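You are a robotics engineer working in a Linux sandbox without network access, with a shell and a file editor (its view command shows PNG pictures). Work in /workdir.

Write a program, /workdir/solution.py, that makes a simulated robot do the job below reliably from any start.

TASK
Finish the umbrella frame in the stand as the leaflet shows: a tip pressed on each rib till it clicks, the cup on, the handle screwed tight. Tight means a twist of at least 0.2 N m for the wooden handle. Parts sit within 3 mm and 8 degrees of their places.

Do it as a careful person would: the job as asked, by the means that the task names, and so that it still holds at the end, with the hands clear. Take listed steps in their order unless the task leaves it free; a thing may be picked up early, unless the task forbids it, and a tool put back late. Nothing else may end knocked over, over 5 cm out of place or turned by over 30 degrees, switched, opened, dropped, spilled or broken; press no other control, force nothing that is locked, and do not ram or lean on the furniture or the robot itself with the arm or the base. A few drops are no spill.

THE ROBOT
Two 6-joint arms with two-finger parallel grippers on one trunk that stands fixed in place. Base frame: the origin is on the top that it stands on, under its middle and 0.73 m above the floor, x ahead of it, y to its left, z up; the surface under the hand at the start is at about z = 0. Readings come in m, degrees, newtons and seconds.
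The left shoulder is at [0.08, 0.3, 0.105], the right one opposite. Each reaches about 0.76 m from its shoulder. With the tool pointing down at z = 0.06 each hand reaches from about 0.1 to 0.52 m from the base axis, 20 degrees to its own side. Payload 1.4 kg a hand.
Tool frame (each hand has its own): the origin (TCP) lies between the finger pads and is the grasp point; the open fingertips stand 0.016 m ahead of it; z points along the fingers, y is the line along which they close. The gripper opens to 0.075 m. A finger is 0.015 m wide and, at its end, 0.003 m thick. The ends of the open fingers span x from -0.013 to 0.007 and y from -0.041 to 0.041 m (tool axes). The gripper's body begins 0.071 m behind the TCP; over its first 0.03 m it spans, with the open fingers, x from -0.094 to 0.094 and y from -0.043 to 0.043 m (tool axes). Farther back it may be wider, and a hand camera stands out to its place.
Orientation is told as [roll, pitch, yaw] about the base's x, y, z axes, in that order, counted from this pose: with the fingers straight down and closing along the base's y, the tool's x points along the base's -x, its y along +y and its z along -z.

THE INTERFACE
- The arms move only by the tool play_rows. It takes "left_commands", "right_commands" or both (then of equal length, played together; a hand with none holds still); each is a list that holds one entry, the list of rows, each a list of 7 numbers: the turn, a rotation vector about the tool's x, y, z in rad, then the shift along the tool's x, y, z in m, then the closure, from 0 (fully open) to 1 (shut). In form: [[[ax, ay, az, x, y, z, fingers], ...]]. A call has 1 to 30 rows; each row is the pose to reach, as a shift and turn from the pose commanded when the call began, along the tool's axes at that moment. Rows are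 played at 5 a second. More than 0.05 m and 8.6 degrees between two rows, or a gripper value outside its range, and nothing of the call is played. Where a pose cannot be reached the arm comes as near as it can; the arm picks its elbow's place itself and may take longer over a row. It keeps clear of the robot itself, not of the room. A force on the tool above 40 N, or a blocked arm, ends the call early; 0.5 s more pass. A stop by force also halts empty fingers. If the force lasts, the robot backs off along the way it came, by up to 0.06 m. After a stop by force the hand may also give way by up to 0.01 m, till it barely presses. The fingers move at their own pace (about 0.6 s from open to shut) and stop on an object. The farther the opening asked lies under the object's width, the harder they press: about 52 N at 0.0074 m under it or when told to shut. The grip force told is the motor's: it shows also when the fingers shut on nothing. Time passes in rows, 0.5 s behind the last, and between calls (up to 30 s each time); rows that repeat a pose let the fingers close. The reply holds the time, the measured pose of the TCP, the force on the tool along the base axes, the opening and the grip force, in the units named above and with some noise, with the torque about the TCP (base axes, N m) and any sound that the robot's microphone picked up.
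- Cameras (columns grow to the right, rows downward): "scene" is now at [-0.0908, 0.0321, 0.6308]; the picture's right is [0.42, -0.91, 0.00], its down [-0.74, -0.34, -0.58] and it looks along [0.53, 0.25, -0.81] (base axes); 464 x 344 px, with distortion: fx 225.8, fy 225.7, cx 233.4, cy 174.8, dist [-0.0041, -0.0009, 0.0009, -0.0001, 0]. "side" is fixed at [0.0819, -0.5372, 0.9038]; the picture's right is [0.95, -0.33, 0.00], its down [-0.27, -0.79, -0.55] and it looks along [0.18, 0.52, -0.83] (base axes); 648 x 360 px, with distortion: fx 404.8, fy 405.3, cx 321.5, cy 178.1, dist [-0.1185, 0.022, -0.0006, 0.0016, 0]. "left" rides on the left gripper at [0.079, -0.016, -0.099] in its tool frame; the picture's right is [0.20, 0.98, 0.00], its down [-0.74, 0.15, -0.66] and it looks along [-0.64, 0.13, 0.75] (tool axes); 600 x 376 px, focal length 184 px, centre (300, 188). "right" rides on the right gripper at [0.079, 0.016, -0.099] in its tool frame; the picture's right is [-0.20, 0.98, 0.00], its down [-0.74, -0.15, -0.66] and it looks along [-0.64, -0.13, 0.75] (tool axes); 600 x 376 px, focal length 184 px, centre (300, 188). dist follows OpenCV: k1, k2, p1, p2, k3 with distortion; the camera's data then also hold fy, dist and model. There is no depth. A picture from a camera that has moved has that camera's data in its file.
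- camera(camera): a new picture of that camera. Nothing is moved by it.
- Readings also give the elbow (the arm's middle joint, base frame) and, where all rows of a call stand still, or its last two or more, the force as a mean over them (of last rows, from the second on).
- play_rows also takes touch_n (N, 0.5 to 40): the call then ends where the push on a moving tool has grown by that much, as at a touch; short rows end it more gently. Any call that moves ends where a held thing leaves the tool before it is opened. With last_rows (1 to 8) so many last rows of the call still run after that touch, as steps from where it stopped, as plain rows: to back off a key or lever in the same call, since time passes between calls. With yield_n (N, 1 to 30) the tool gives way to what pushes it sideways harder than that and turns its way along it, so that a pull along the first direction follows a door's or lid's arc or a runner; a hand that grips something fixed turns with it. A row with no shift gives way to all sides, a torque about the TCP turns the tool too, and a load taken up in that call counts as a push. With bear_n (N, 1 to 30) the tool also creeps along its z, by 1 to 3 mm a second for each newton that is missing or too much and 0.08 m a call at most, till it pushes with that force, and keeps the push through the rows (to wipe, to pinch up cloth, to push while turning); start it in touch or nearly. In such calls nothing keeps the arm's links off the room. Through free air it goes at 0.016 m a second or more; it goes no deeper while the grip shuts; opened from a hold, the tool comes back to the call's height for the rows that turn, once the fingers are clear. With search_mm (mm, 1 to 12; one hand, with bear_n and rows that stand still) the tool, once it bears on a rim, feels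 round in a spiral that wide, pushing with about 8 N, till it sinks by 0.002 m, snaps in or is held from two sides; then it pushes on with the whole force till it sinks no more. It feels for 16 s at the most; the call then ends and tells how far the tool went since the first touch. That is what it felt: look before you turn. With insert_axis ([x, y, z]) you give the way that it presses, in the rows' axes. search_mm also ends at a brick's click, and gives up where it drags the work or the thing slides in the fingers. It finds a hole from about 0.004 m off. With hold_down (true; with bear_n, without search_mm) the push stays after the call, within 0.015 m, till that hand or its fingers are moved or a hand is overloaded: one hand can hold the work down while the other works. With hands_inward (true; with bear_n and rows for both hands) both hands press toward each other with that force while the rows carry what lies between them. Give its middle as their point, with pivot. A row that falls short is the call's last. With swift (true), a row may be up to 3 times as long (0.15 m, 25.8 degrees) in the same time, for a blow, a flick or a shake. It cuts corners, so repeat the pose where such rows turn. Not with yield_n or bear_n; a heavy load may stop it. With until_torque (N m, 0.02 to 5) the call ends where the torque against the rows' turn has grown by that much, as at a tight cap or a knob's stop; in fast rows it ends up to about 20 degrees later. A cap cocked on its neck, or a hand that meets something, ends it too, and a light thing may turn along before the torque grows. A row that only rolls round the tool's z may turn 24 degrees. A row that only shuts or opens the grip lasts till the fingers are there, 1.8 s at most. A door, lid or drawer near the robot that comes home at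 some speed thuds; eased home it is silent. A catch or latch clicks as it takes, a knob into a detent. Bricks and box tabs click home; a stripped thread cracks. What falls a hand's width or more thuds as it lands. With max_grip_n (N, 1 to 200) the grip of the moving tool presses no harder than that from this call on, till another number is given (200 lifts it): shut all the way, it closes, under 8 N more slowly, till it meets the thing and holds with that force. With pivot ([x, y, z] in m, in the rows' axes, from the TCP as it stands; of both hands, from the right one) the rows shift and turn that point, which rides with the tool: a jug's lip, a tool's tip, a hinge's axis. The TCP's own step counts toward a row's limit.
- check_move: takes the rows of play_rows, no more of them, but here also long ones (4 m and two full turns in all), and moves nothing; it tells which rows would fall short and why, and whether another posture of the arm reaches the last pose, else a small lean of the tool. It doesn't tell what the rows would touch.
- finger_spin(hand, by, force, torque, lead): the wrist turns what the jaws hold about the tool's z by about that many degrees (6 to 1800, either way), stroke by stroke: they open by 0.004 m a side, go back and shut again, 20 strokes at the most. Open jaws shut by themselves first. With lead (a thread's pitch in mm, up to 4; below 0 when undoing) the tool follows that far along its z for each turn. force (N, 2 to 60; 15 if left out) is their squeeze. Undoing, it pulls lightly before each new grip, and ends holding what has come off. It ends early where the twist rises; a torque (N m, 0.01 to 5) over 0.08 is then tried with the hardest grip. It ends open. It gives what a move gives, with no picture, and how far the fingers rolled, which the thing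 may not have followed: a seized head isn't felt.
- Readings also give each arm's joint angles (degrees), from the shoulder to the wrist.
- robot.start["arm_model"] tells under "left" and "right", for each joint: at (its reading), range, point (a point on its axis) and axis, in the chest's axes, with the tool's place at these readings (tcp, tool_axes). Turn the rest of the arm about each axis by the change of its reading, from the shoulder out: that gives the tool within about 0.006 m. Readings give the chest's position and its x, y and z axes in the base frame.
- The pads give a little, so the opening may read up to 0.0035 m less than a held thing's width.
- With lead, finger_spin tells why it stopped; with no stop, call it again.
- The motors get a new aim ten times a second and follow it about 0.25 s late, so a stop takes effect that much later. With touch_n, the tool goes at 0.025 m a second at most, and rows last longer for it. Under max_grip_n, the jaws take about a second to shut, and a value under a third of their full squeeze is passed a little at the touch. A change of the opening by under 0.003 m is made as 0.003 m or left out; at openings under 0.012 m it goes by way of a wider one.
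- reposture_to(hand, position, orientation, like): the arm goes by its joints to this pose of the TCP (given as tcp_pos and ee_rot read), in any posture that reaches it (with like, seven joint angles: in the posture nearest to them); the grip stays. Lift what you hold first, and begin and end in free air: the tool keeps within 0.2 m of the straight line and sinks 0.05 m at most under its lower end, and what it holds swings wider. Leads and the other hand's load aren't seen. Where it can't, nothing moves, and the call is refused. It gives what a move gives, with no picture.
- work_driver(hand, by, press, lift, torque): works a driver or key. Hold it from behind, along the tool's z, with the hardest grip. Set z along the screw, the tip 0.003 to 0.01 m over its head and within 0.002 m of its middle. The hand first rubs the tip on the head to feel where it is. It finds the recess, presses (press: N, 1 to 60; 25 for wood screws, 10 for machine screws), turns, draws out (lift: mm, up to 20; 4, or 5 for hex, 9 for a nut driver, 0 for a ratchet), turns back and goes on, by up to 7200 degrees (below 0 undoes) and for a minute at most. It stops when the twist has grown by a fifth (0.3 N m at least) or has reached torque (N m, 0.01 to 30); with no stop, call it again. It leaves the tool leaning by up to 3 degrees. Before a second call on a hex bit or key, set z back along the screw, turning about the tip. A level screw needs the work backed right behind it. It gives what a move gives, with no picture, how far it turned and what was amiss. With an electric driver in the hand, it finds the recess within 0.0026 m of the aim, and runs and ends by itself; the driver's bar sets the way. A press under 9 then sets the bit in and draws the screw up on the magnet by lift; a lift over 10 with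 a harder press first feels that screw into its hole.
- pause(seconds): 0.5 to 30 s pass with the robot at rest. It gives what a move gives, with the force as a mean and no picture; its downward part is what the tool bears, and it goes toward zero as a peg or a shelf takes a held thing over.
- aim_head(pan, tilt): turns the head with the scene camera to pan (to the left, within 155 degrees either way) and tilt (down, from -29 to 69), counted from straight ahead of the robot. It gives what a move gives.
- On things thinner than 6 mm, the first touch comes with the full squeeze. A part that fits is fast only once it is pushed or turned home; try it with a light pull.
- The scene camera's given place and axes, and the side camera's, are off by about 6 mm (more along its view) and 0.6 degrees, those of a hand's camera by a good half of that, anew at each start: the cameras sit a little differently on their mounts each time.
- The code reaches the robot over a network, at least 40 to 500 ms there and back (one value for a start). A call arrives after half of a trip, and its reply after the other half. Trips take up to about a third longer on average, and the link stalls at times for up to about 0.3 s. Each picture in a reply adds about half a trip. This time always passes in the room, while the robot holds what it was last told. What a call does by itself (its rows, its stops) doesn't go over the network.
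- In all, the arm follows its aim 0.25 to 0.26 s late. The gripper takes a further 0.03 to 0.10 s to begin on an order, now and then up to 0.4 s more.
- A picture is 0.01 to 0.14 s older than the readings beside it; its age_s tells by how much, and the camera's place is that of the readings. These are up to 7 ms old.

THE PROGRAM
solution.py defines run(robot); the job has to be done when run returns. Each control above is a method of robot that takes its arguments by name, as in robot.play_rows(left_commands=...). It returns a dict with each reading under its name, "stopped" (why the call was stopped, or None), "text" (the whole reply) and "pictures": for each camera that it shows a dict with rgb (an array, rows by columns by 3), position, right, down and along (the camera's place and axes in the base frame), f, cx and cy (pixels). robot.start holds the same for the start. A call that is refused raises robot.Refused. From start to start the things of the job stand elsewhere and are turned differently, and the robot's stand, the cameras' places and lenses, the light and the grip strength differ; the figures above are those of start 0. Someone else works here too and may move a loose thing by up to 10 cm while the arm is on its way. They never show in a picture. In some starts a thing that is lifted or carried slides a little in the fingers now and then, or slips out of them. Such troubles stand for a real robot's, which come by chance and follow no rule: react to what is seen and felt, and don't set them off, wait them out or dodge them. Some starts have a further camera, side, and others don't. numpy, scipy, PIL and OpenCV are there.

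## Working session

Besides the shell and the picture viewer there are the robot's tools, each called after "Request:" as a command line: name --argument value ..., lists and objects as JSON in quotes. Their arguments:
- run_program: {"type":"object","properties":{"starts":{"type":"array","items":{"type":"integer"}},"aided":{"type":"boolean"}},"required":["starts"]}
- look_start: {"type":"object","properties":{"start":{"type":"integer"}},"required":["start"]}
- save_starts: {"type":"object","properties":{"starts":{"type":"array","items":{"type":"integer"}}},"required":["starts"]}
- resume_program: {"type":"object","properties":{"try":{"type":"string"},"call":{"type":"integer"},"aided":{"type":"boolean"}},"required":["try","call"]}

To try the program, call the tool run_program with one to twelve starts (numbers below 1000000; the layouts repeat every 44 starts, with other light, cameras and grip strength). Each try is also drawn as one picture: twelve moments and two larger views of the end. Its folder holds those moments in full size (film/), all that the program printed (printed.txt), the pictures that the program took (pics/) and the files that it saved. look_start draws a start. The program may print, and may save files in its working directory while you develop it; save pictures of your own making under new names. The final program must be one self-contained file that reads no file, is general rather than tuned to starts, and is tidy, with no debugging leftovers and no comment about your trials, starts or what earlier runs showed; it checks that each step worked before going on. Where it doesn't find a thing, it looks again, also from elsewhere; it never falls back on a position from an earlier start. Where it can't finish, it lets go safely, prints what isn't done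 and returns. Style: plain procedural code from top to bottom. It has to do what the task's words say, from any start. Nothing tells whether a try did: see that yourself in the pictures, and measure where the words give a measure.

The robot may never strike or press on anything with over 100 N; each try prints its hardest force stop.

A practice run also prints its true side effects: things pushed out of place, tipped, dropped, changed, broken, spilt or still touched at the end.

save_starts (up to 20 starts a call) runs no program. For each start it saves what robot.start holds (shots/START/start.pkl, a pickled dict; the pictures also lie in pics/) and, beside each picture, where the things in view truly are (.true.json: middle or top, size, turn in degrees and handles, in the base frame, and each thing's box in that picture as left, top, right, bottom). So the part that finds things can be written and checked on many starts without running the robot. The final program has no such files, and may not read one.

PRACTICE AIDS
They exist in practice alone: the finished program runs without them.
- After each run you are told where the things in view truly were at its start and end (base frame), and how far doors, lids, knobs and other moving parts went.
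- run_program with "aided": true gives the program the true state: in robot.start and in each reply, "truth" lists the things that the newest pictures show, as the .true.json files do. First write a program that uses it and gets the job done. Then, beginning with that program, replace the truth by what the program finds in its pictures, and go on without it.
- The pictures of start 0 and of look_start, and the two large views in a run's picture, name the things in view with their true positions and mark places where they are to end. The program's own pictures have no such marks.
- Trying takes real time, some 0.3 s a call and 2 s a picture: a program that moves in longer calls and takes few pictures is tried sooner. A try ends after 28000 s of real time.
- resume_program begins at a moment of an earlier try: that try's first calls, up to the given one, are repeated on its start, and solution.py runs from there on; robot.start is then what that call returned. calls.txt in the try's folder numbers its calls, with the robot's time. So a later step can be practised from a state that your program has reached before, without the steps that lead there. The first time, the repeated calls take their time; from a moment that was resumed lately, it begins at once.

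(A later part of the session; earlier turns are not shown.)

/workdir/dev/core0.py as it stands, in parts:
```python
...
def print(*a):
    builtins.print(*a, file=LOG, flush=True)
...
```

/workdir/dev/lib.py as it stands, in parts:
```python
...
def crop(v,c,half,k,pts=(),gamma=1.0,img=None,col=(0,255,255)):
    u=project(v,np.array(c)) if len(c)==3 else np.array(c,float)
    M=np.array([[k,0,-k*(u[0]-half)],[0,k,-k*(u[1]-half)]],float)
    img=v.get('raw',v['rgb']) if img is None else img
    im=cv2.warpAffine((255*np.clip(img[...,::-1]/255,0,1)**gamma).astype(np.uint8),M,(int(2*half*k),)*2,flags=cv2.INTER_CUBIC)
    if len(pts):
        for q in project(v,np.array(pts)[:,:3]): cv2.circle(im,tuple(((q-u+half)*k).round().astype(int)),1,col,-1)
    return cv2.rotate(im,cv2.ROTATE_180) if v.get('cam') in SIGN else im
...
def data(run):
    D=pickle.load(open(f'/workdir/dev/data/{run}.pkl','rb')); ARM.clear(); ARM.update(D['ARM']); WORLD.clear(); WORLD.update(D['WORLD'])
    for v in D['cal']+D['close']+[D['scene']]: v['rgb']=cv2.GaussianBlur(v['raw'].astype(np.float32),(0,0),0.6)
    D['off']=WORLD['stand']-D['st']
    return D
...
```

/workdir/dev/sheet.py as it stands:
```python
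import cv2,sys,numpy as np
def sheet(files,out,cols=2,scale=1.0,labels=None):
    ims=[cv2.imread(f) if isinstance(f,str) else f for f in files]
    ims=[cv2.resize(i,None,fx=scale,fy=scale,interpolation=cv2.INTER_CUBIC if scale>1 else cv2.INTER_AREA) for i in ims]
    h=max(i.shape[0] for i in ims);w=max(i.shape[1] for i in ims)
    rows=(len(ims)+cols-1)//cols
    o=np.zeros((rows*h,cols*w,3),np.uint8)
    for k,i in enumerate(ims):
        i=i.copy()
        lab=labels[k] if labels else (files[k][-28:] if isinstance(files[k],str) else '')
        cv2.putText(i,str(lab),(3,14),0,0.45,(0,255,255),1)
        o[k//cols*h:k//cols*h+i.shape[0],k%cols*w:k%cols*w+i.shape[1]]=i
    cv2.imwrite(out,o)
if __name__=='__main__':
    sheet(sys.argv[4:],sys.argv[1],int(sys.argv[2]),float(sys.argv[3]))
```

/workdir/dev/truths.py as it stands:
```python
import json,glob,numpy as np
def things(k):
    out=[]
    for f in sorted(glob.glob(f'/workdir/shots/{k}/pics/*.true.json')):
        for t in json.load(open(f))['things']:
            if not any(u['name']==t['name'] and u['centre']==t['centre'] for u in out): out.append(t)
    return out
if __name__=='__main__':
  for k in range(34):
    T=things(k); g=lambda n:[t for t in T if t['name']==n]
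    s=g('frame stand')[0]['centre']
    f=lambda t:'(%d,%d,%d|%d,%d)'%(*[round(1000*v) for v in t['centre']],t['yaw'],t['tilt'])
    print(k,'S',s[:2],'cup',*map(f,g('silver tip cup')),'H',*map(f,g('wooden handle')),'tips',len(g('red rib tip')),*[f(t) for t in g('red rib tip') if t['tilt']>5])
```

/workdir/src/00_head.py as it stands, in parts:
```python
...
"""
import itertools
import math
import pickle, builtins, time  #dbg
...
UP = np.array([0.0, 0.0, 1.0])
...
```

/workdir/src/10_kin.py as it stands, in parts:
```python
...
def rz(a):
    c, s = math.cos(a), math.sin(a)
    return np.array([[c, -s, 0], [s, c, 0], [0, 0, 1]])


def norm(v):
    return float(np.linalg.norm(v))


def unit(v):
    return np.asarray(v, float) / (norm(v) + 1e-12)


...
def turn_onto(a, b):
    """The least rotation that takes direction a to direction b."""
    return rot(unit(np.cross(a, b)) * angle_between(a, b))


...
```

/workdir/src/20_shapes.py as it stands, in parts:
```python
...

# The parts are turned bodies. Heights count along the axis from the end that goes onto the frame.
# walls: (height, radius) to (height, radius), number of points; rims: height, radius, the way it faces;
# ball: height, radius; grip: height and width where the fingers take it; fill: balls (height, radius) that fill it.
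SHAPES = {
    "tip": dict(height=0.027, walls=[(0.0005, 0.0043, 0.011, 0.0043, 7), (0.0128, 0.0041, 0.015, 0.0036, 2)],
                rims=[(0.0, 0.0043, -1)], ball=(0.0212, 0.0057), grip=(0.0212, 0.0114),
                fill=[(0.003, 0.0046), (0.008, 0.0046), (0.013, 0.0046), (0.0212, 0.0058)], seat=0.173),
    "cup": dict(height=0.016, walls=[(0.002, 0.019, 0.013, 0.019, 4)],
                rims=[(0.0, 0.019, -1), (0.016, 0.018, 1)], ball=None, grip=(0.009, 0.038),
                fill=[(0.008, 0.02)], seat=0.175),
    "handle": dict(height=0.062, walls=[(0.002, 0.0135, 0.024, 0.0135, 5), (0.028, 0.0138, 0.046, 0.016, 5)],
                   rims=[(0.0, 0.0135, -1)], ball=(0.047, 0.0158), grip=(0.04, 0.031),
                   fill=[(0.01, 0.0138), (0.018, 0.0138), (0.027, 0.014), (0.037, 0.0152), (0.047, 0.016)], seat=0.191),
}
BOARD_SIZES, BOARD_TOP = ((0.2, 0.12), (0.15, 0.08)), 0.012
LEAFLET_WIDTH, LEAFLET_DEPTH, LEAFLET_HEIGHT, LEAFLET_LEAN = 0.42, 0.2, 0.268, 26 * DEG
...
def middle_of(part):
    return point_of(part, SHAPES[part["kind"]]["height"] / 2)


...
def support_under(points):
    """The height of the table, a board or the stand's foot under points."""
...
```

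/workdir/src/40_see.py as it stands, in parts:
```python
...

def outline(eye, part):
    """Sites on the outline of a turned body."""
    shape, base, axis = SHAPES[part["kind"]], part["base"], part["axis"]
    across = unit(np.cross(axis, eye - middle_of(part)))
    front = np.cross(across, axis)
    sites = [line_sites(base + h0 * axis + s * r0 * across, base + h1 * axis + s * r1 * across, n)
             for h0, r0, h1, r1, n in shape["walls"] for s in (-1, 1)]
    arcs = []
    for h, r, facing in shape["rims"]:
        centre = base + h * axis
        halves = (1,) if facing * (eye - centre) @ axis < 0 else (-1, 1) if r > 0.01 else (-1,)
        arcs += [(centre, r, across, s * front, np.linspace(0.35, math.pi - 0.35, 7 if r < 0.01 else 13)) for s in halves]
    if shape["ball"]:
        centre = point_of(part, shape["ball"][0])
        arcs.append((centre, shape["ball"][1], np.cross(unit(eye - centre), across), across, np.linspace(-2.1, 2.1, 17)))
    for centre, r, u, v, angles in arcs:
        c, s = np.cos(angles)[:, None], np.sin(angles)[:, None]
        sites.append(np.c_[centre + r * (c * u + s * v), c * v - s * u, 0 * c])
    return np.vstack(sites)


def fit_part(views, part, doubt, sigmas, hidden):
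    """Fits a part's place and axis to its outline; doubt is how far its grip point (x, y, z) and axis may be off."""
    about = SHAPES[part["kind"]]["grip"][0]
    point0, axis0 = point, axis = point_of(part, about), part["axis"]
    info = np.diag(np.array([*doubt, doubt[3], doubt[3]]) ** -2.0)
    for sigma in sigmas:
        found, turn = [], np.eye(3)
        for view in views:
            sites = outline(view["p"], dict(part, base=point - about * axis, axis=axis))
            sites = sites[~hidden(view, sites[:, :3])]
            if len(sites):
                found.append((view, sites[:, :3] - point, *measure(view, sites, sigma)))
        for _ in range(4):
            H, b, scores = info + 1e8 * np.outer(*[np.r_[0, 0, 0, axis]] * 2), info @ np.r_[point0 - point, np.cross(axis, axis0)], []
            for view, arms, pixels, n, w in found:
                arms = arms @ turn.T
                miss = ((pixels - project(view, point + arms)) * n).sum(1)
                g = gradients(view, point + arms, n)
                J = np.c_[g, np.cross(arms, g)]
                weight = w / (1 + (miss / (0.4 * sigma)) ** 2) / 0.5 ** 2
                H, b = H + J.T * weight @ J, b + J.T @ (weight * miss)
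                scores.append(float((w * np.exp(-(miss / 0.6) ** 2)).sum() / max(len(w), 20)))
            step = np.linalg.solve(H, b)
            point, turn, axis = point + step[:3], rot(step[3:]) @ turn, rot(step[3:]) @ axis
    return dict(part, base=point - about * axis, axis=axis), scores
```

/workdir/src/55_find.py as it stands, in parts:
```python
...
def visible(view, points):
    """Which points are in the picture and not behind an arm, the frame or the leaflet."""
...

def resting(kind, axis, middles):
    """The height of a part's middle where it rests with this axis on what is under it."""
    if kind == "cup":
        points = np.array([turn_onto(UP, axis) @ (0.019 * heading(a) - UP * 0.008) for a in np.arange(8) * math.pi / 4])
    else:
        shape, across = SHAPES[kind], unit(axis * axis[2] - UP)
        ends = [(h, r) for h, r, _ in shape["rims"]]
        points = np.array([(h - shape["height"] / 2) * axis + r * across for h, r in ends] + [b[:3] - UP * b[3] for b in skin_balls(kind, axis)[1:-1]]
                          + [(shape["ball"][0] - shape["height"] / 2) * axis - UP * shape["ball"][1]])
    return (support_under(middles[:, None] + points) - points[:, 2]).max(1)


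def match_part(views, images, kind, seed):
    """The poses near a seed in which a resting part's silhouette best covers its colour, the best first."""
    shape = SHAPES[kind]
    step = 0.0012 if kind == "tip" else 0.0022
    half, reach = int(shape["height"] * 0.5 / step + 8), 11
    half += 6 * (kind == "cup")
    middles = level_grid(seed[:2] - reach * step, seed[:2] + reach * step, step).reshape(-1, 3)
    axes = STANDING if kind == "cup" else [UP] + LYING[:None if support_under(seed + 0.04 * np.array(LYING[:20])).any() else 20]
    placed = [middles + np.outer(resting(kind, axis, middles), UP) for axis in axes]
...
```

View /workdir/dev/a.png

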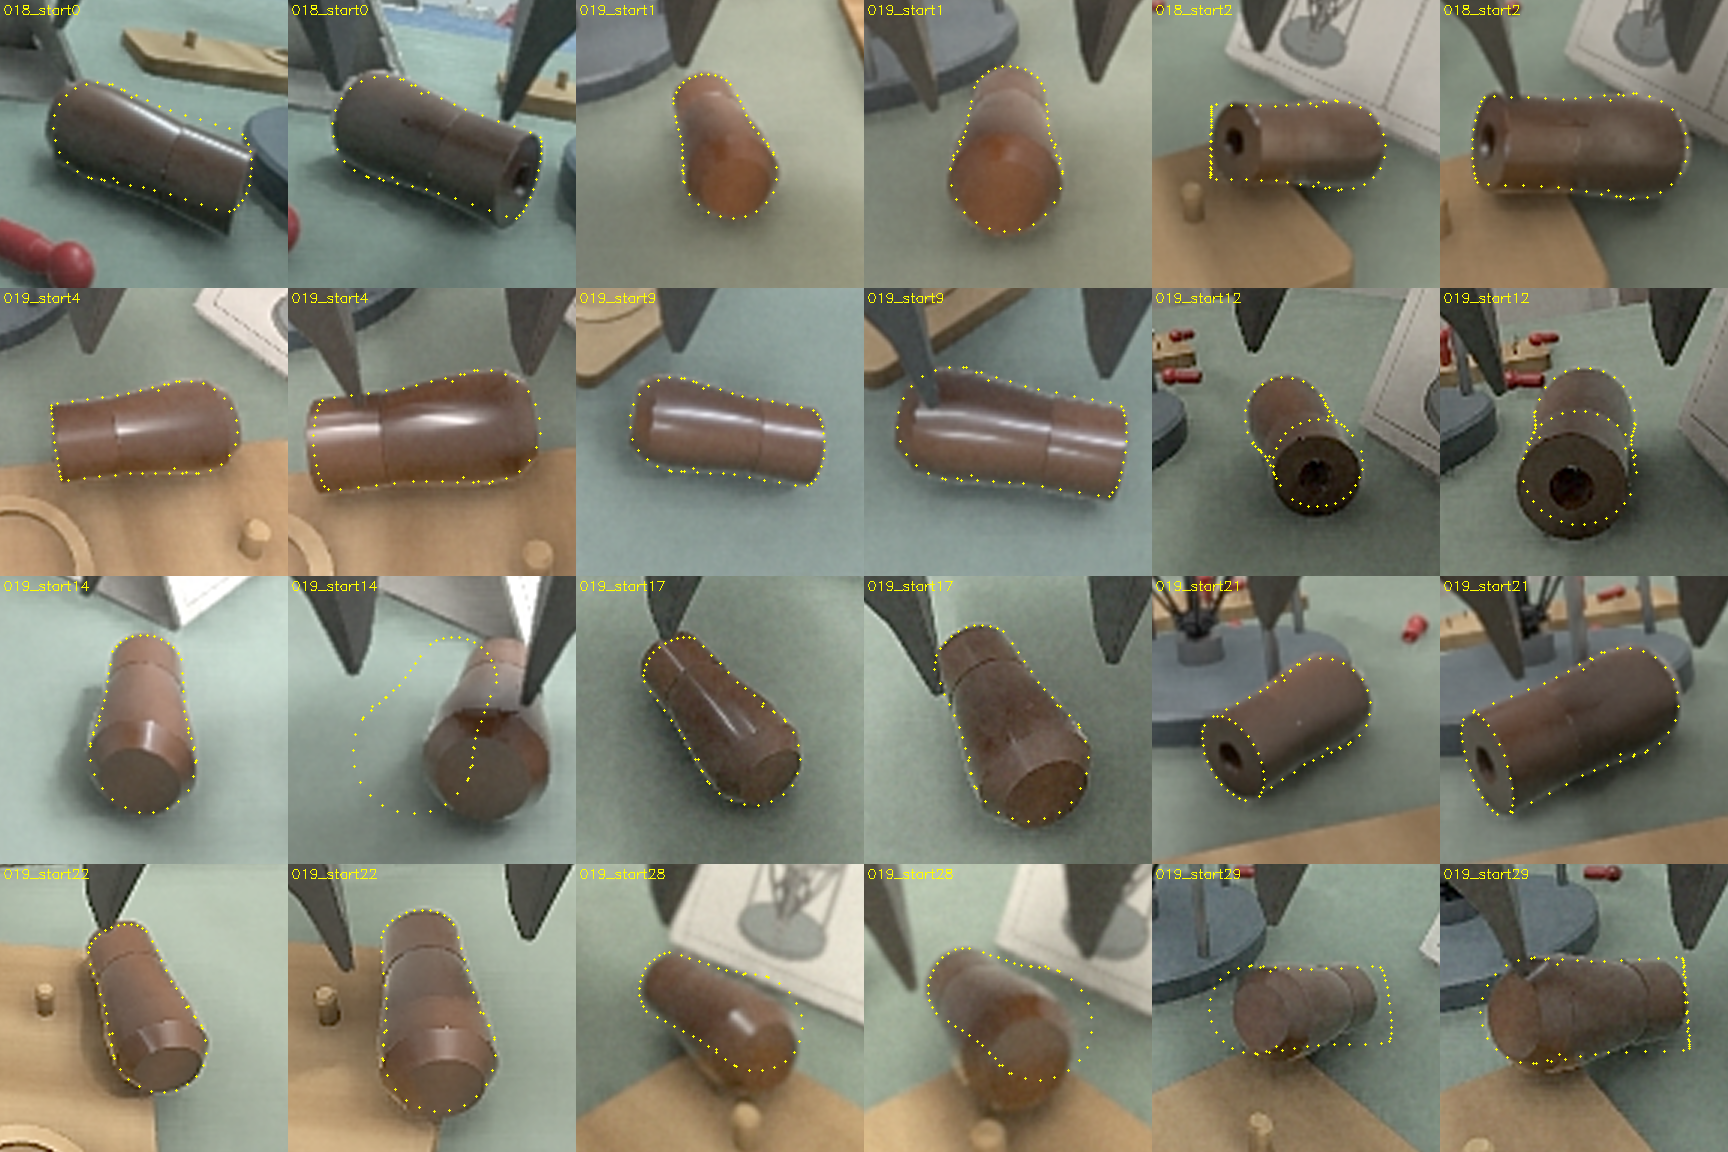

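```bash
cd /workdir && cat dev/lib.py dev/u11.py dev/u12.py dev/build.py dev/x1.py && python3 - <<'E'
import json
for t in json.load(open('shots/0/pics/000_scene.true.json')) if False else []: print(t)
E
ls shots/0 shots/0/pics; python3 -c "
import json,glob
f=sorted(glob.glob('shots/0/**/*scene*.true.json',recursive=True))[0]
d=json.load(open(f))
for t in (d if isinstance(d,list) else d.get('things',d)): print(t['name'],t.get('size'))
"
```

```text
import sys,os,glob,json
sys.path.insert(0,'/workdir/dev')
from sheet import sheet
from truths import things
for _f in sorted(glob.glob('/workdir/src/*.py')): exec(compile(open(_f).read(),_f,'exec'))
def log(*a): print(*a)
WORLD.update({"tipped":set(),"on stud":[],"parts":[],"boards":[]})
def runlog(run):
    return pickle.load(open(glob.glob(f'/workdir/runs/{run}*')[0]+'/log.pkl' if '_' not in run else f'/workdir/runs/{run}/log.pkl','rb'))
def restore(e):
    a,w=pickle.loads(e['state']); ARM.clear(); ARM.update(a); WORLD.clear(); WORLD.update(w)
def logview(L,i):
    e=L[i]; c=list(e['pictures'])[0]; v=make_view(e['pictures'][c]); v['raw']=np.asarray(e['pictures'][c]['rgb']); v['cam']=c; v['n']=i; v['arms']=e.get('arms'); v['truth']=e.get('truth')
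    if 'view' in e: v['p'],v['R']=e['view']; v['tool']=e['tool']; v['q']=e.get('q'); v['side']=c
    return v
def logviews(L): return {i:logview(L,i) for i,e in enumerate(L) if e['tag'].startswith('picture')}
def crop(v,c,half,k,pts=(),gamma=1.0,img=None,col=(0,255,255)):
    u=project(v,np.array(c)) if len(c)==3 else np.array(c,float)
    M=np.array([[k,0,-k*(u[0]-half)],[0,k,-k*(u[1]-half)]],float)
    img=v.get('raw',v['rgb']) if img is None else img
    im=cv2.warpAffine((255*np.clip(img[...,::-1]/255,0,1)**gamma).astype(np.uint8),M,(int(2*half*k),)*2,flags=cv2.INTER_CUBIC)
    if len(pts):
        for q in project(v,np.array(pts)[:,:3]): cv2.circle(im,tuple(((q-u+half)*k).round().astype(int)),1,col,-1)
    return cv2.rotate(im,cv2.ROTATE_180) if v.get('cam') in SIGN else im
def whole(v,k=1,pts=(),img=None):
    img=v.get('raw',v['rgb']) if img is None else img
    im=cv2.resize(np.clip(img[...,::-1],0,255).astype(np.uint8),None,fx=k,fy=k,interpolation=cv2.INTER_CUBIC)
    if len(pts):
        for u in project(v,np.array(pts)[:,:3]): cv2.circle(im,tuple(np.clip((u+0.5)*k-0.5,-1e4,1e4).round().astype(int)),1,(0,255,255),-1)
    return cv2.rotate(im,cv2.ROTATE_180) if v.get('cam') in SIGN else im
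def data(run):
    D=pickle.load(open(f'/workdir/dev/data/{run}.pkl','rb')); ARM.clear(); ARM.update(D['ARM']); WORLD.clear(); WORLD.update(D['WORLD'])
    for v in D['cal']+D['close']+[D['scene']]: v['rgb']=cv2.GaussianBlur(v['raw'].astype(np.float32),(0,0),0.6)
    D['off']=WORLD['stand']-D['st']
    return D
RUNS=sorted((os.path.basename(f)[:-4] for f in glob.glob('/workdir/dev/data/*.pkl')),key=lambda r:int(r.split('start')[1]))
NAMES={'tip':'red rib tip','cup':'silver tip cup','handle':'wooden handle'}
exec(open('/workdir/dev/lib.py').read())
LOG=[]
def log(*a): LOG.append(a)
out=[]
for run in RUNS:
    D=data(run); T=D['T']
    sc,s=fit_to_stand(D['scene'],WORLD['stand'],(0.007,0.011))
    WORLD['leaflet']=find_leaflet([sc],WORLD['stand']+[0.13,-0.05,0],0.12,0.005)[0]
    WORLD['boards']=find_boards([sc]+D['cal'],(0.0,-0.5),(WORLD['wall'],0.55),0.003,[(s,np.radians(np.arange(-90,90,2))) for s in BOARD_SIZES])
    C=D['close']
    for i in range(len(C)-1):
        a,b=C[i],C[i+1]
        if a['target'][0]!=b['target'][0] or norm(a['target'][1]-b['target'][1])>1e-4 or a['target'][0] not in sys.argv[1:]: continue
        kind,c=a['target']; c=c+D['off']; t0=time.time()
        F=find_parts([a,b],kind,c[:2]-0.05,c[:2]+0.05,3)
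        if not F: print(run,kind,mm(c),'NONE'); continue
        poses=min(F,key=lambda f:norm(middle_of(f[0])-c)); part=refine([a,b],poses)
        t=min((t for t in T if t['name']==NAMES[kind]),key=lambda t:norm(t['centre']+D['off']-c))
        print(run,kind,a['cam'],mm(c).round(),'err',mm(middle_of(part)-c),'yaw %d tilt %d'%(yaw_of(part['axis'])/DEG,angle_between(part['axis'],UP)/DEG),'true',t['yaw'],t['tilt'],[(s,x.tolist()) for s,x in LOG[-1][2]],round(time.time()-t0,1))
        out.append((run,i,part))
pickle.dump(out,open('dev/fits.pkl','wb'))
exec(open('/workdir/dev/lib.py').read())
F=pickle.load(open('dev/fits.pkl','rb')); ims=[];labs=[];last=None
for run,i,part in [f for f in F if f[2]['kind']==sys.argv[1]][int(sys.argv[2]):int(sys.argv[3])]:
    if run!=last: D=data(run); last=run
    for v in D['close'][i:i+2]:
        h=48 if part['kind']!='tip' else 24
        ims.append(crop(v,middle_of(part),h,156//h,outline(v['p'],part),gamma=0.7));labs.append(run)
sheet(ims,'dev/a.png',6,1,labs)
import sys,glob
# usage: build.py final | build.py dev [extra files...]
src=sorted(glob.glob('/workdir/src/*.py'))
def text(mode,extra=()):
    t=''.join(open(f).read() for f in src)
    if mode=='final':
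        t=''.join(l for l in t.splitlines(True) if not l.rstrip().endswith('#dbg'))
    for f in extra: t+='\n\n'+open(f).read()
    return t
if __name__=='__main__':
    t=text(sys.argv[1],sys.argv[2:]); compile(t,'solution.py','exec')
    open('/workdir/solution.py','w').write(t); print(len(t.splitlines()),'lines')
def world_from_truth(T):
    g = lambda n: [t for t in T if t["name"] == n]
    off = WORLD["stand"] - np.array(g("frame stand")[0]["centre"]) * [1, 1, 0]
    WORLD["wall"] = WORLD["stand"][0] + 0.35
    l = g("tipping leaflet")[0]; yaw = (l["yaw"] + 90) * DEG
    WORLD["leaflet"] = (np.array(l["centre"]) * [1, 1, 0] + off - heading(yaw) * 0.0965 + heading(yaw + math.pi / 2) * 0.21, yaw)
    WORLD["boards"] = [dict(centre=np.array(t["centre"]) * [1, 1, 0] + off, yaw=(t["yaw"] + 90) * DEG, size=s) for n, s in zip(("tip board", "handle board"), BOARD_SIZES) for t in g(n)]
    WORLD["parts"] = []
    for n, kind in (("red rib tip", "tip"), ("silver tip cup", "cup"), ("wooden handle", "handle")):
        for t in g(n):
            a = UP * math.cos(t["tilt"] * DEG) + heading(t["yaw"] * DEG) * math.sin(t["tilt"] * DEG)
            WORLD["parts"].append(dict(kind=kind, base=np.array(t["centre"]) + off - a * SHAPES[kind]["height"] / 2, axis=a))


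def run(robot):
  try:
    begin(robot)
    for side in SIGN:
        raise_arm(side)
    take(robot.aim_head(pan=0, tilt=55))
    view = picture_from("scene")
    WORLD["stand"], score = find_stand(view)
    log("stand", mm(WORLD["stand"]), score, truth("frame stand", WORLD["stand"]))
    T = []
    for e in DBG["log"]:
        T += [t for t in e.get("truth", []) if not any(u["name"] == t["name"] and norm(np.array(u["centre"]) - t["centre"]) < 0.004 for u in T)]
    DBG["log"][0]["all"] = T
    world_from_truth(T)
    for side in SIGN:
        calibrate_arm(side)
        park(side)
    todo = [p for p in WORLD["parts"] if p["axis"][2] < 0.9 or p["kind"] != "tip"] + [p for p in WORLD["parts"] if p["axis"][2] > 0.9 and p["kind"] == "tip"][:1]
    todo.sort(key=lambda p: middle_of(p)[1])
    last = None
    for part in todo:
        c = middle_of(part); best = None
        for side in SIGN:
            room = obstacles(side, other_arm=False)
            for dy in range(-90, 91, 30):
                for lean in (0, 15, 30, 45):
                    R = tool_axes(yaw_of(c - arm_base(side)) + dy * DEG, lean * DEG)
                    qs = [joints_for(side, c - R[:, 2] * d + R[:, 1] * y, R) for d, y in ((0.085, 0.05), (0.05, 0))]
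                    s = min(slack(q) for q in qs)
                    if s > 3 * DEG:
                        g = min(clearance(side, q, 0.04, room) for q in qs)
                        v = min(g, 0.025) * 40 + min(s, 0.3) - abs(dy) * 0.001 - abs(lean - 15) * 0.002 - norm(c - arm_base(side)) * 0.5
                        if g > 0.012 and (best is None or v > best[0]): best = (v, side, qs)
        if best is None:
            log("no look", part); continue
        _, side, qs = best
        if last and last != side: park(last)
        last = side
        for q in qs:
            t = time.process_time()
            ok = travel(side, q, 0.04)
            log("part", part["kind"], mm(c), side, ok, "cpu", round(time.process_time() - t, 2), mm(tool(side)[0] - true_pose(side, q)[0]))
            if ok:
                look(side); DBG["log"][-1]["target"] = (part["kind"], c)
    park(last)
  finally:
    dump()
shots/0:
pics
start.pkl

shots/0/pics:
000_left.json
000_left.png
000_left.true.json
000_right.json
000_right.png
000_right.true.json
000_scene.json
000_scene.png
000_scene.true.json
000_side.json
000_side.png
000_side.true.json
silver tip cup [0.038, 0.038, 0.016]
red rib tip [0.012, 0.012, 0.027]
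red rib tip [0.012, 0.012, 0.027]
red rib tip [0.012, 0.012, 0.027]
red rib tip [0.012, 0.012, 0.027]
red rib tip [0.012, 0.012, 0.027]
red rib tip [0.012, 0.012, 0.027]
red rib tip [0.012, 0.012, 0.027]
wooden handle [0.032, 0.032, 0.062]
tipping leaflet [0.42, 0.193, 0.265]
tip board [0.12, 0.2, 0.02]
handle board [0.08, 0.15, 0.024]
frame stand [0.144, 0.144, 0.21]
```

```bash
cd /workdir && cp -r src dev/src_v1 && python3 - <<'E'
import re
s=open('src/20_shapes.py').read()
a=s.index('# The parts are turned bodies'); b=s.index('BOARD_SIZES, BOARD_TOP')
s=s[:a]+'''# The parts are turned bodies. Heights count along the axis from the end that goes onto the frame.
# profile: (height, radius) in mm; rims: height, radius and the way the end faces; grip: height and width where
# the fingers take it; fill: balls (height, radius) that fill it; seat: how high it sits when it is home.
SHAPES = {
    "tip": dict(profile=[(0, 4.3), (11.8, 4.3), (16.2, 3.3), (17.2, 4.06), (18.6, 5.07), (20.2, 5.61), (22.2, 5.61), (23.8, 5.07),
                         (25.2, 4.06), (26.3, 2.55), (26.9, 0.9)], rims=[], height=0.027, grip=(0.0212, 0.0114), seat=0.173,
                fill=[(0.003, 0.0046), (0.008, 0.0046), (0.013, 0.0046), (0.0212, 0.0058)]),
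    "cup": dict(profile=[(0, 19), (14.5, 19), (16, 17.5)], rims=[(0.016, 0.0178, 1), (0.016, 0.0042, 1)],
                height=0.016, grip=(0.009, 0.038), seat=0.175, fill=[(0.008, 0.02)]),
    "handle": dict(profile=[(0, 13.5), (20, 13.5), (30, 14.2), (38, 15.3), (46, 16), (51, 15.8), (56, 15), (62, 11)],
                   rims=[(0.0, 0.0135, -1), (0.0, 0.0045, -1), (0.062, 0.011, 1)], height=0.062, grip=(0.04, 0.031), seat=0.191,
                   fill=[(0.01, 0.0138), (0.018, 0.0138), (0.027, 0.014), (0.037, 0.0152), (0.047, 0.016)]),
}
'''+s[b:]
open('src/20_shapes.py','w').write(s)
s=open('src/40_see.py').read()
a=s.index('def outline('); b=s.index('def fit_part(')
s=s[:a]+'''@functools.cache
def skin(kind):
    """Points and normals all over a part that stands at the origin: along its profile, then round its axis."""
    profile = np.array(SHAPES[kind]["profile"]) / 1000
    corners, rows = np.vstack([profile[0] * [1, 0], profile, profile[-1] * [1, 0]]), []
    for a, b in zip(corners, corners[1:]):
        (dh, dr), n = unit(b - a), 2 + int(16 * norm(b - a) / SHAPES[kind]["height"])
        rows += [[(r, 0, h), (dh, 0, -dr)] for h, r in np.linspace(a, b, n)]
    return np.stack([(np.array(rows) @ rz(a).T).reshape(-1, 6) for a in np.linspace(0, 2 * math.pi, 49)], 1)


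def outline(eye, part):
    """Sites on the outline of a part and on the rims of the end that shows."""
    shape, axes, mesh = SHAPES[part["kind"]], turn_onto(UP, part["axis"]), skin(part["kind"])
    eye = (eye - part["base"]) @ axes
    facing, sites = ((eye - mesh[..., :3]) * mesh[..., 3:]).sum(2), []
    for a, b in ((np.s_[1:], np.s_[:-1]), (np.s_[:, 1:], np.s_[:, :-1])):
        edge = facing[a] * facing[b] < 0
        t = (facing[a][edge] / (facing[a][edge] - facing[b][edge]))[:, None]
        points, normal = np.hsplit(mesh[a][edge] * (1 - t) + mesh[b][edge] * t, 2)
        sites.append(np.c_[points, np.cross(normal, eye - points)])
    turns = np.linspace(0, 2 * math.pi, 40)
    circle = np.c_[np.cos(turns), np.sin(turns), 0 * turns, -np.sin(turns), np.cos(turns), 0 * turns]
    sites = np.vstack(sites + [circle * r + [0, 0, h, 0, 0, 0] for h, r, way in shape["rims"] if way * unit(eye - UP * h)[2] > 0.25])
    sight = unit(eye - UP * shape["height"] / 2)
    cells = np.round(sites[:, :3] @ turn_onto(UP, sight)[:, :2] / (0.0015 if part["kind"] == "tip" else 0.003))
    before = sites[:, None, :3] + sight * np.linspace(0.1, 1, 8)[:, None] * shape["height"]
    depth = np.interp(before[..., 2], *np.transpose(shape["profile"]) / 1000, 0, 0) - np.hypot(before[..., 0], before[..., 1])
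    sites, cells = sites[depth.max(1) < 0.0003], cells[depth.max(1) < 0.0003]
    points, tangents = np.hsplit(sites[np.unique(cells @ [1, 1000], return_index=True)[1]], 2)
    return np.c_[part["base"] + points @ axes.T, tangents / np.linalg.norm(tangents, axis=1, keepdims=True) @ axes.T, 0 * points[:, 0]]


'''+s[b:]
open('src/40_see.py','w').write(s)
s=open('src/00_head.py').read().replace('import itertools\n','import functools\nimport itertools\n'); open('src/00_head.py','w').write(s)
s=open('src/55_find.py').read()
a=s.index('def resting('); b=s.index('def match_part(')
s=s[:a]+'''def resting(kind, axis, middles):
    """The height of a part's middle where it rests with this axis on what is under it."""
    points = (skin(kind)[::2, ::4, :3] - UP * SHAPES[kind]["height"] / 2) @ turn_onto(UP, axis).T
    points = points[np.argsort(points[:, 2])]
    points = points[np.unique(np.round(points[:, :2] / SHAPES[kind]["height"] * 4) @ [1, 100], return_index=True)[1]]
    return (support_under(middles[:, None] + points) - points[:, 2]).max(1)


'''+s[b:]
open('src/55_find.py','w').write(s)
E
cat > dev/v1.py <<'E'
exec(open('/workdir/dev/lib.py').read())
F=pickle.load(open('dev/fits.pkl','rb')); ims=[];labs=[]
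for run,i,part in F:
    if (part['kind']=='handle' and run in('019_start4','019_start9','019_start22')):
        D=data(run); v=D['close'][i+1]; t=time.time()
        p,s=fit_part([v],part,(0.004,0.004,0.002,0.1),(3,2,1.5,1,1),lambda v,p:np.zeros(len(p),bool)); print(run,s,time.time()-t,len(outline(v['p'],p)))
        ims.append(crop(v,middle_of(p),50,5,outline(v['p'],p),gamma=0.7));labs.append(run)
n=0
for run,i,part in F:
    if part['kind']=='cup' and run in('019_start4','019_start9','019_start22'):
        D=data(run); v=D['close'][i+1]
        p,s=fit_part([v],part,(0.004,0.004,0.002,0.1),(3,2,1.5,1,1),lambda v,p:np.zeros(len(p),bool)); print(run,s,len(outline(v['p'],p)))
        ims.append(crop(v,middle_of(p),36,7,outline(v['p'],p),gamma=0.7)[:500,:500]);labs.append(run)
sheet(ims,'dev/a.png',3,1,labs)
E
python3 dev/v1.py
```

```text
019_start4 [0.3628039286083305] 0.011374711990356445 61
019_start9 [0.2603249942511339] 0.008632421493530273 58
019_start22 [0.39732823144789925] 0.008808374404907227 70
019_start4 [0.4010971945288476] 66
019_start9 [0.3897889456670804] 73
019_start22 [0.3986288310846647] 65
```

View /workdir/dev/a.png

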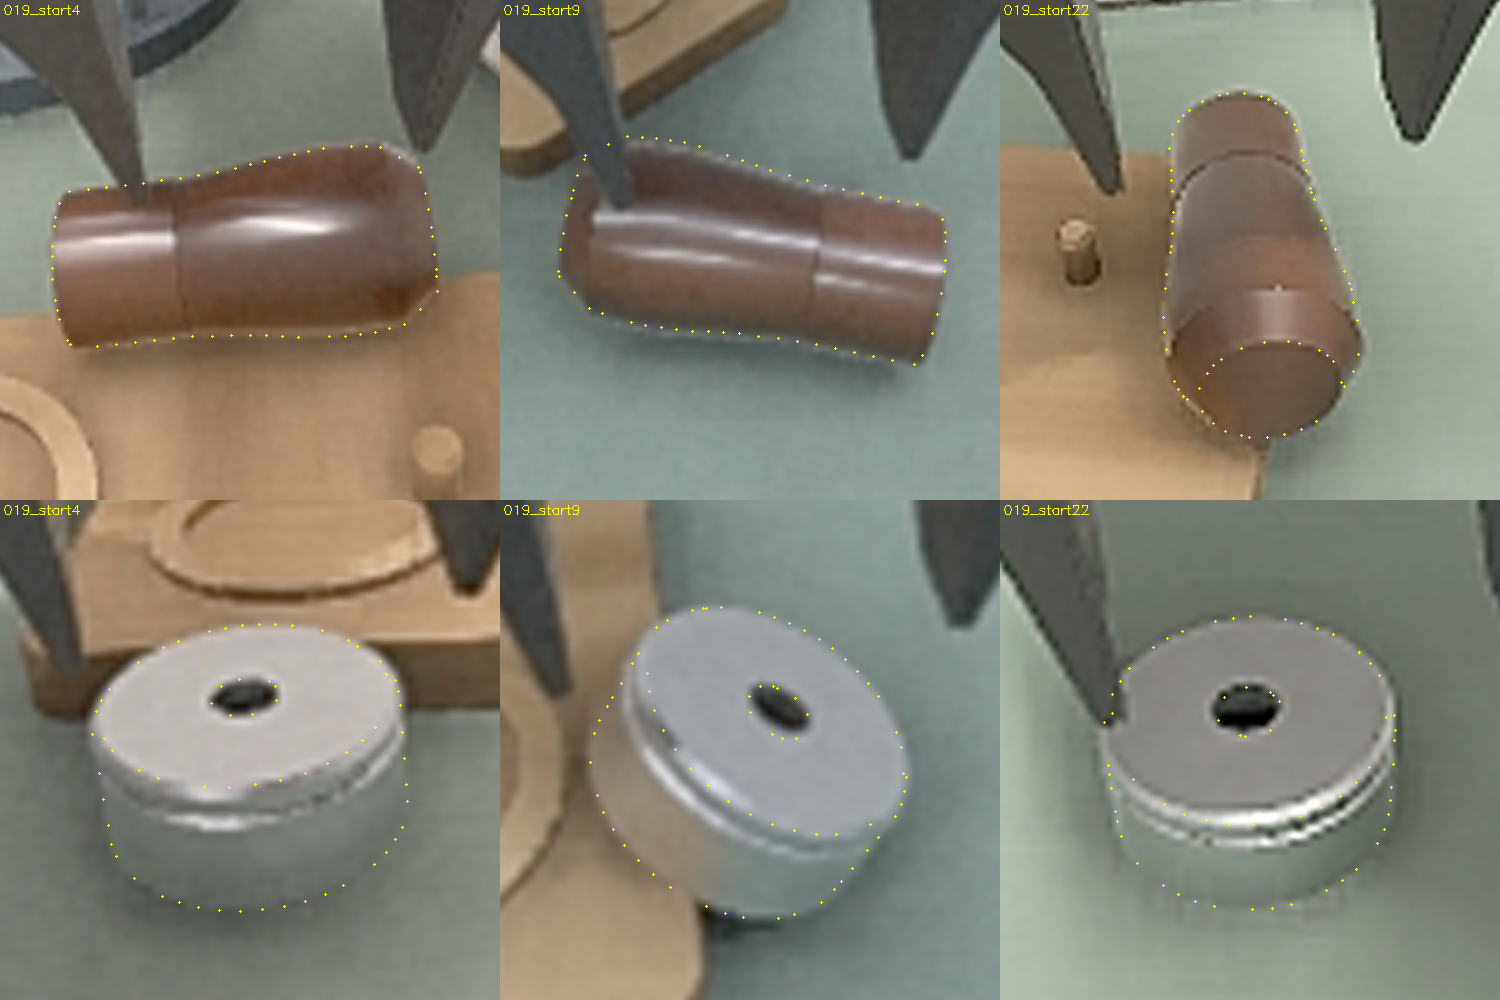

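```bash
cd /workdir && python3 dev/u11.py cup handle tip > dev/o.txt; awk '{print}' dev/o.txt | cut -c1-190 | grep -v " tip " ; cat > dev/v2.py <<'E'
exec(open('/workdir/dev/lib.py').read())
F=pickle.load(open('dev/fits.pkl','rb')); V={'tip':[],'cup':[],'handle':[]}; last=None
for run,i,part in F:
    if run!=last: D=data(run); last=run
    for v in D['close'][i:i+2]:
        if 'colours' in v: del v['colours']
        hid=lambda v,p: ~visible(v,p)
        p,s=fit_part([v],part,(0.004,0.004,0.002,0.1),(3,2,1.5,1,1),hid)
        if s and s[0]>0.2: V[part['kind']].append((dict(v,raw=None),p))
def total(kind,vs):
    skin.cache_clear(); t=0
    for v,p in vs:
        q,s=fit_part([v],p,(0.004,0.004,0.002,0.1),(1.5,1,1),lambda v,p:np.zeros(len(p),bool)); t+=s[0]
    return t/len(vs)
def setH(x): SHAPES['handle'].update(profile=[(0,x[0]),(20,x[0]),(28,x[1]),(36,x[2]),(44,x[3]),(50,x[4]),(x[7],x[5]),(62,x[6])],rims=[(0,x[0]/1000,-1),(0,x[8]/1000,-1),(0.062,x[6]/1000,1)])
def setC(x): SHAPES['cup'].update(profile=[(0,x[0]),(x[1],x[0]),(16,x[2])],rims=[(0.016,x[3]/1000,1),(0.016,x[4]/1000,1)])
for kind,f,x in (('handle',setH,[13.3,14,15,15.8,16,15.5,10.8,55.5,4.3]),('cup',setC,[19,14.5,17.8,17.8,4.2])):
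    x=np.array(x,float); f(x); best=total(kind,V[kind]); print(kind,len(V[kind]),best)
    for st in (0.5,0.5,0.25,0.12):
        for k in range(len(x)):
            if kind=='cup' and k==0: continue
            for d in (st,-st):
                y=x.copy(); y[k]+=d*(2 if (kind,k) in(('handle',7),('cup',1)) else 1); f(y); s=total(kind,V[kind])
                if s>best: best,x=s,y; break
        print(x,best,flush=True)
E
python3 dev/v2.py
```

```text
handle 19 0.3262724706444334
[13.3 13.5 14.5 15.3 15.5 15.  10.8 55.5  4.8] 0.34287286499900727
[13.3 13.5 14.5 15.3 15.  15.  10.8 55.5  4.8] 0.3491558560522366
[13.3  13.5  14.25 15.05 15.   15.   10.8  55.5   4.55] 0.35240308406250304
[13.18 13.5  14.25 15.05 14.88 15.   10.92 55.5   4.43] 0.35673346369832687
cup 26 0.3939683902747789
[19.  13.5 18.3 18.3  3.7] 0.4274328156381065
[19.  14.5 18.3 18.8  3.7] 0.43581318587256485
[19.   14.5  18.55 19.05  3.95] 0.4421719210014331
[19.   14.26 18.55 19.17  3.95] 0.44334729117480703Traceback (most recent call last):
  File "/workdir/dev/u11.py", line 15, in <module>
    F=find_parts([a,b],kind,c[:2]-0.05,c[:2]+0.05,3)
  File "/workdir/src/55_find.py", line 173, in find_parts
    poses = match_part(views, images, kind, seed)
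  File "/workdir/src/55_find.py", line 131, in match_part
    placed = [middles + np.outer(resting(kind, axis, middles), UP) for axis in axes]
                                 ~~~~~~~^^^^^^^^^^^^^^^^^^^^^
  File "/workdir/src/55_find.py", line 119, in resting
    points = points[np.unique(np.round(points[:, :2] / SHAPES[kind]["height"] * 4) @ [1, 100], return_index=True)[1]]
                              ~~~~~~~~~~~~~~~~~~~~~~~~~~~~~~~~~~~~~~~~~~~~~~~~~~~~~^~~~~~~~~~
ValueError: matmul: Input operand 1 has a mismatch in its core dimension 0, with gufunc signature (n?,k),(k,m?)->(n?,m?) (size 2 is different from 3)
```

```bash
cd /workdir && python3 - <<'E'
s=open('src/55_find.py').read()
s=s.replace('(skin(kind)[::2, ::4, :3] - UP','(skin(kind)[::2, ::4, :3].reshape(-1, 3) - UP'); open('src/55_find.py','w').write(s)
s=open('src/20_shapes.py').read()
s=s.replace('profile=[(0, 19), (14.5, 19), (16, 17.5)], rims=[(0.016, 0.0178, 1), (0.016, 0.0042, 1)]','profile=[(0, 19), (15, 19), (16, 18.5)], rims=[(0.016, 0.0187, 1), (0.016, 0.0039, 1)]')
s=s.replace('[(0, 13.5), (20, 13.5), (30, 14.2), (38, 15.3), (46, 16), (51, 15.8), (56, 15), (62, 11)]','[(0, 13.2), (20, 13.2), (28, 13.7), (36, 14.8), (44, 15.7), (50, 15.9), (55.5, 15.3), (62, 10.9)]')
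s=s.replace('rims=[(0.0, 0.0135, -1), (0.0, 0.0045, -1), (0.062, 0.011, 1)]','rims=[(0.0, 0.0132, -1), (0.0, 0.0044, -1), (0.062, 0.0109, 1)]')
open('src/20_shapes.py','w').write(s)
E
python3 dev/u11.py cup handle tip > dev/o.txt; grep -v " tip " dev/o.txt | cut -c5-170
```

```text
start0 cup right [195. -97.   8.] err [-2.   2.5  1.3] yaw 8 tilt 0 true 77.0 0 [(0.78, [0.2, 0.33]), (0.66, [0.2, 0.33])] 0.1
start0 handle left [409.  24.  15.] err [-4.7 -5.4 -2.5] yaw -35 tilt 86 true 144.0 87 [(0.59, [0.26, 0.26]), (0.59, [0.16, 0.23])] 0.2
start1 handle right [ 183. -130.   15.] err [2.2 0.4 1.1] yaw -166 tilt 87 true 14.0 87 [(0.66, [0.33, 0.19]), (0.61, [0.09, 0.11])] 0.2
start1 cup right [117. -55.   8.] err [-0.4 -0.2  2.7] yaw 137 tilt 1 true 147.0 0 [(0.77, [0.3, 0.41]), (0.68, [0.3, 0.27])] 0.2
start2 handle right [ 470. -227.   24.] err [-2.7  3.6 -2.7] yaw -31 tilt 92 true -49.0 111 [(0.73, [0.12, 0.22]), (0.73, [0.13, 0.17])] 0.5
start2 cup left [254.  73.   8.] err [-2.5 -0.7  0.6] yaw -120 tilt 0 true -88.0 0 [(0.79, [0.37, 0.33]), (0.7, [0.36, 0.33])] 0.2
start4 cup right [ 252. -194.    8.] err [ 2.7 -1.  -1.6] yaw -159 tilt 1 true -122.0 0 [(0.75, [0.42, 0.34]), (0.66, [0.19, 0.13])] 0.1
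start4 handle right [ 364. -189.   27.] err [-1.   1.2 -0.6] yaw -17 tilt 84 true 164.0 87 [(0.71, [0.23, 0.28]), (0.69, [0.15, 0.23])] 0.4
start9 cup right [ 292. -255.   16.] err [ 2.8 -0.9 -2.3] yaw -86 tilt 26 true -101.0 29 [(0.72, [0.31, 0.39]), (0.65, [0.3, 0.4])] 0.1
start9 handle right [ 204. -197.   15.] err [-0.7 -1.6 -0.2] yaw 45 tilt 87 true 139.0 87 [(0.68, [0.23, 0.25]), (0.67, [0.17, 0.17])] 0.2
start12 handle right [444. -58.  15.] err [-2.7 -4.2  2.3] yaw 84 tilt 96 true -99.0 87 [(0.52, [0.16, 0.17]), (0.51, [0.12, 0.16])] 0.2
start12 cup left [193.  88.   8.] err [-1.1 -1.4 -1.7] yaw -57 tilt 1 true 60.0 0 [(0.78, [0.51, 0.38]), (0.68, [0.5, 0.38])] 0.1
start14 cup right [ 385. -174.   14.] err [-4.3 -1.9 -1. ] yaw 77 tilt 26 true 129.0 20 [(0.61, [0.15, 0.17]), (0.53, [0.16, 0.13])] 0.1
start14 handle left [517.  14.  15.] err [-0.2 -5.1 -3.3] yaw 112 tilt 88 true -68.0 87 [(0.4, [0.38, 0.03]), (0.4, [0.2, 0.04])] 0.5
start17 handle right [162. -42.  15.] err [-4.5  1.4  0.6] yaw -68 tilt 87 true 111.0 87 [(0.75, [0.17, 0.33]), (0.7, [0.19, 0.16])] 0.2
start17 cup left [135. 107.   8.] err [-1.1 -1.4 -0.1] yaw 13 tilt 0 true 29.0 0 [(0.78, [0.37, 0.31]), (0.67, [0.37, 0.31])] 0.1
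start21 cup right [ 251. -154.   15.] err [-3.3 -0.6  0.7] yaw -169 tilt 21 true -28.0 26 [(0.7, [0.4, 0.31]), (0.69, [0.41, 0.29])] 0.1
start21 handle right [364. -70.  15.] err [-5.7  0.1 -1.5] yaw 36 tilt 88 true 115.0 87 [(0.74, [0.26, 0.25]), (0.74, [0.14, 0.14])] 0.4
start22 handle right [ 288. -154.   27.] err [ 0.2 -0.5 -0.8] yaw 176 tilt 85 true -3.0 87 [(0.82, [0.4, 0.31]), (0.78, [0.18, 0.19])] 0.4
start22 cup right [153. 139.   8.] err [0.4 5.1 0.1] yaw -89 tilt 2 true 129.0 0 [(0.68, [0.43, 0.3]), (0.56, [0.4, 0.31])] 0.1
start28 cup right [ 259. -100.   15.] err [-0.9  0.1  0. ] yaw 172 tilt 22 true -21.0 24 [(0.67, [0.37, 0.41]), (0.65, [0.36, 0.4])] 0.1
start28 handle right [411. -57.  26.] err [ 6.   4.9 -0.6] yaw 84 tilt 101 true 131.0 82 [(0.69, [0.19, 0.12]), (0.64, [0.08, 0.16])] 0.3
start29 handle right [ 340. -156.   24.] err [-9.5  6.8 -3.4] yaw -170 tilt 76 true 42.0 68 [(0.74, [0.15, 0.18]), (0.68, [0.09, 0.18])] 0.6
start29 cup left [162.   7.   8.] err [-3.6 -1.7  0.8] yaw 148 tilt 1 true -140.0 0 [(0.62, [0.4, 0.1]), (0.61, [0.15, 0.21])] 0.1
start32 cup right [ 320. -243.   15.] err [-2.4 -1.3 -0.7] yaw -119 tilt 22 true -12.0 24 [(0.74, [0.37, 0.54]), (0.73, [0.37, 0.53])] 0.1
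start32 handle left [268.   8.  15.] err [10.4 -4.  -0.8] yaw 165 tilt 82 true -10.0 87 [(0.56, [0.11, 0.1]), (0.54, [0.1, 0.1])] 0.7
```

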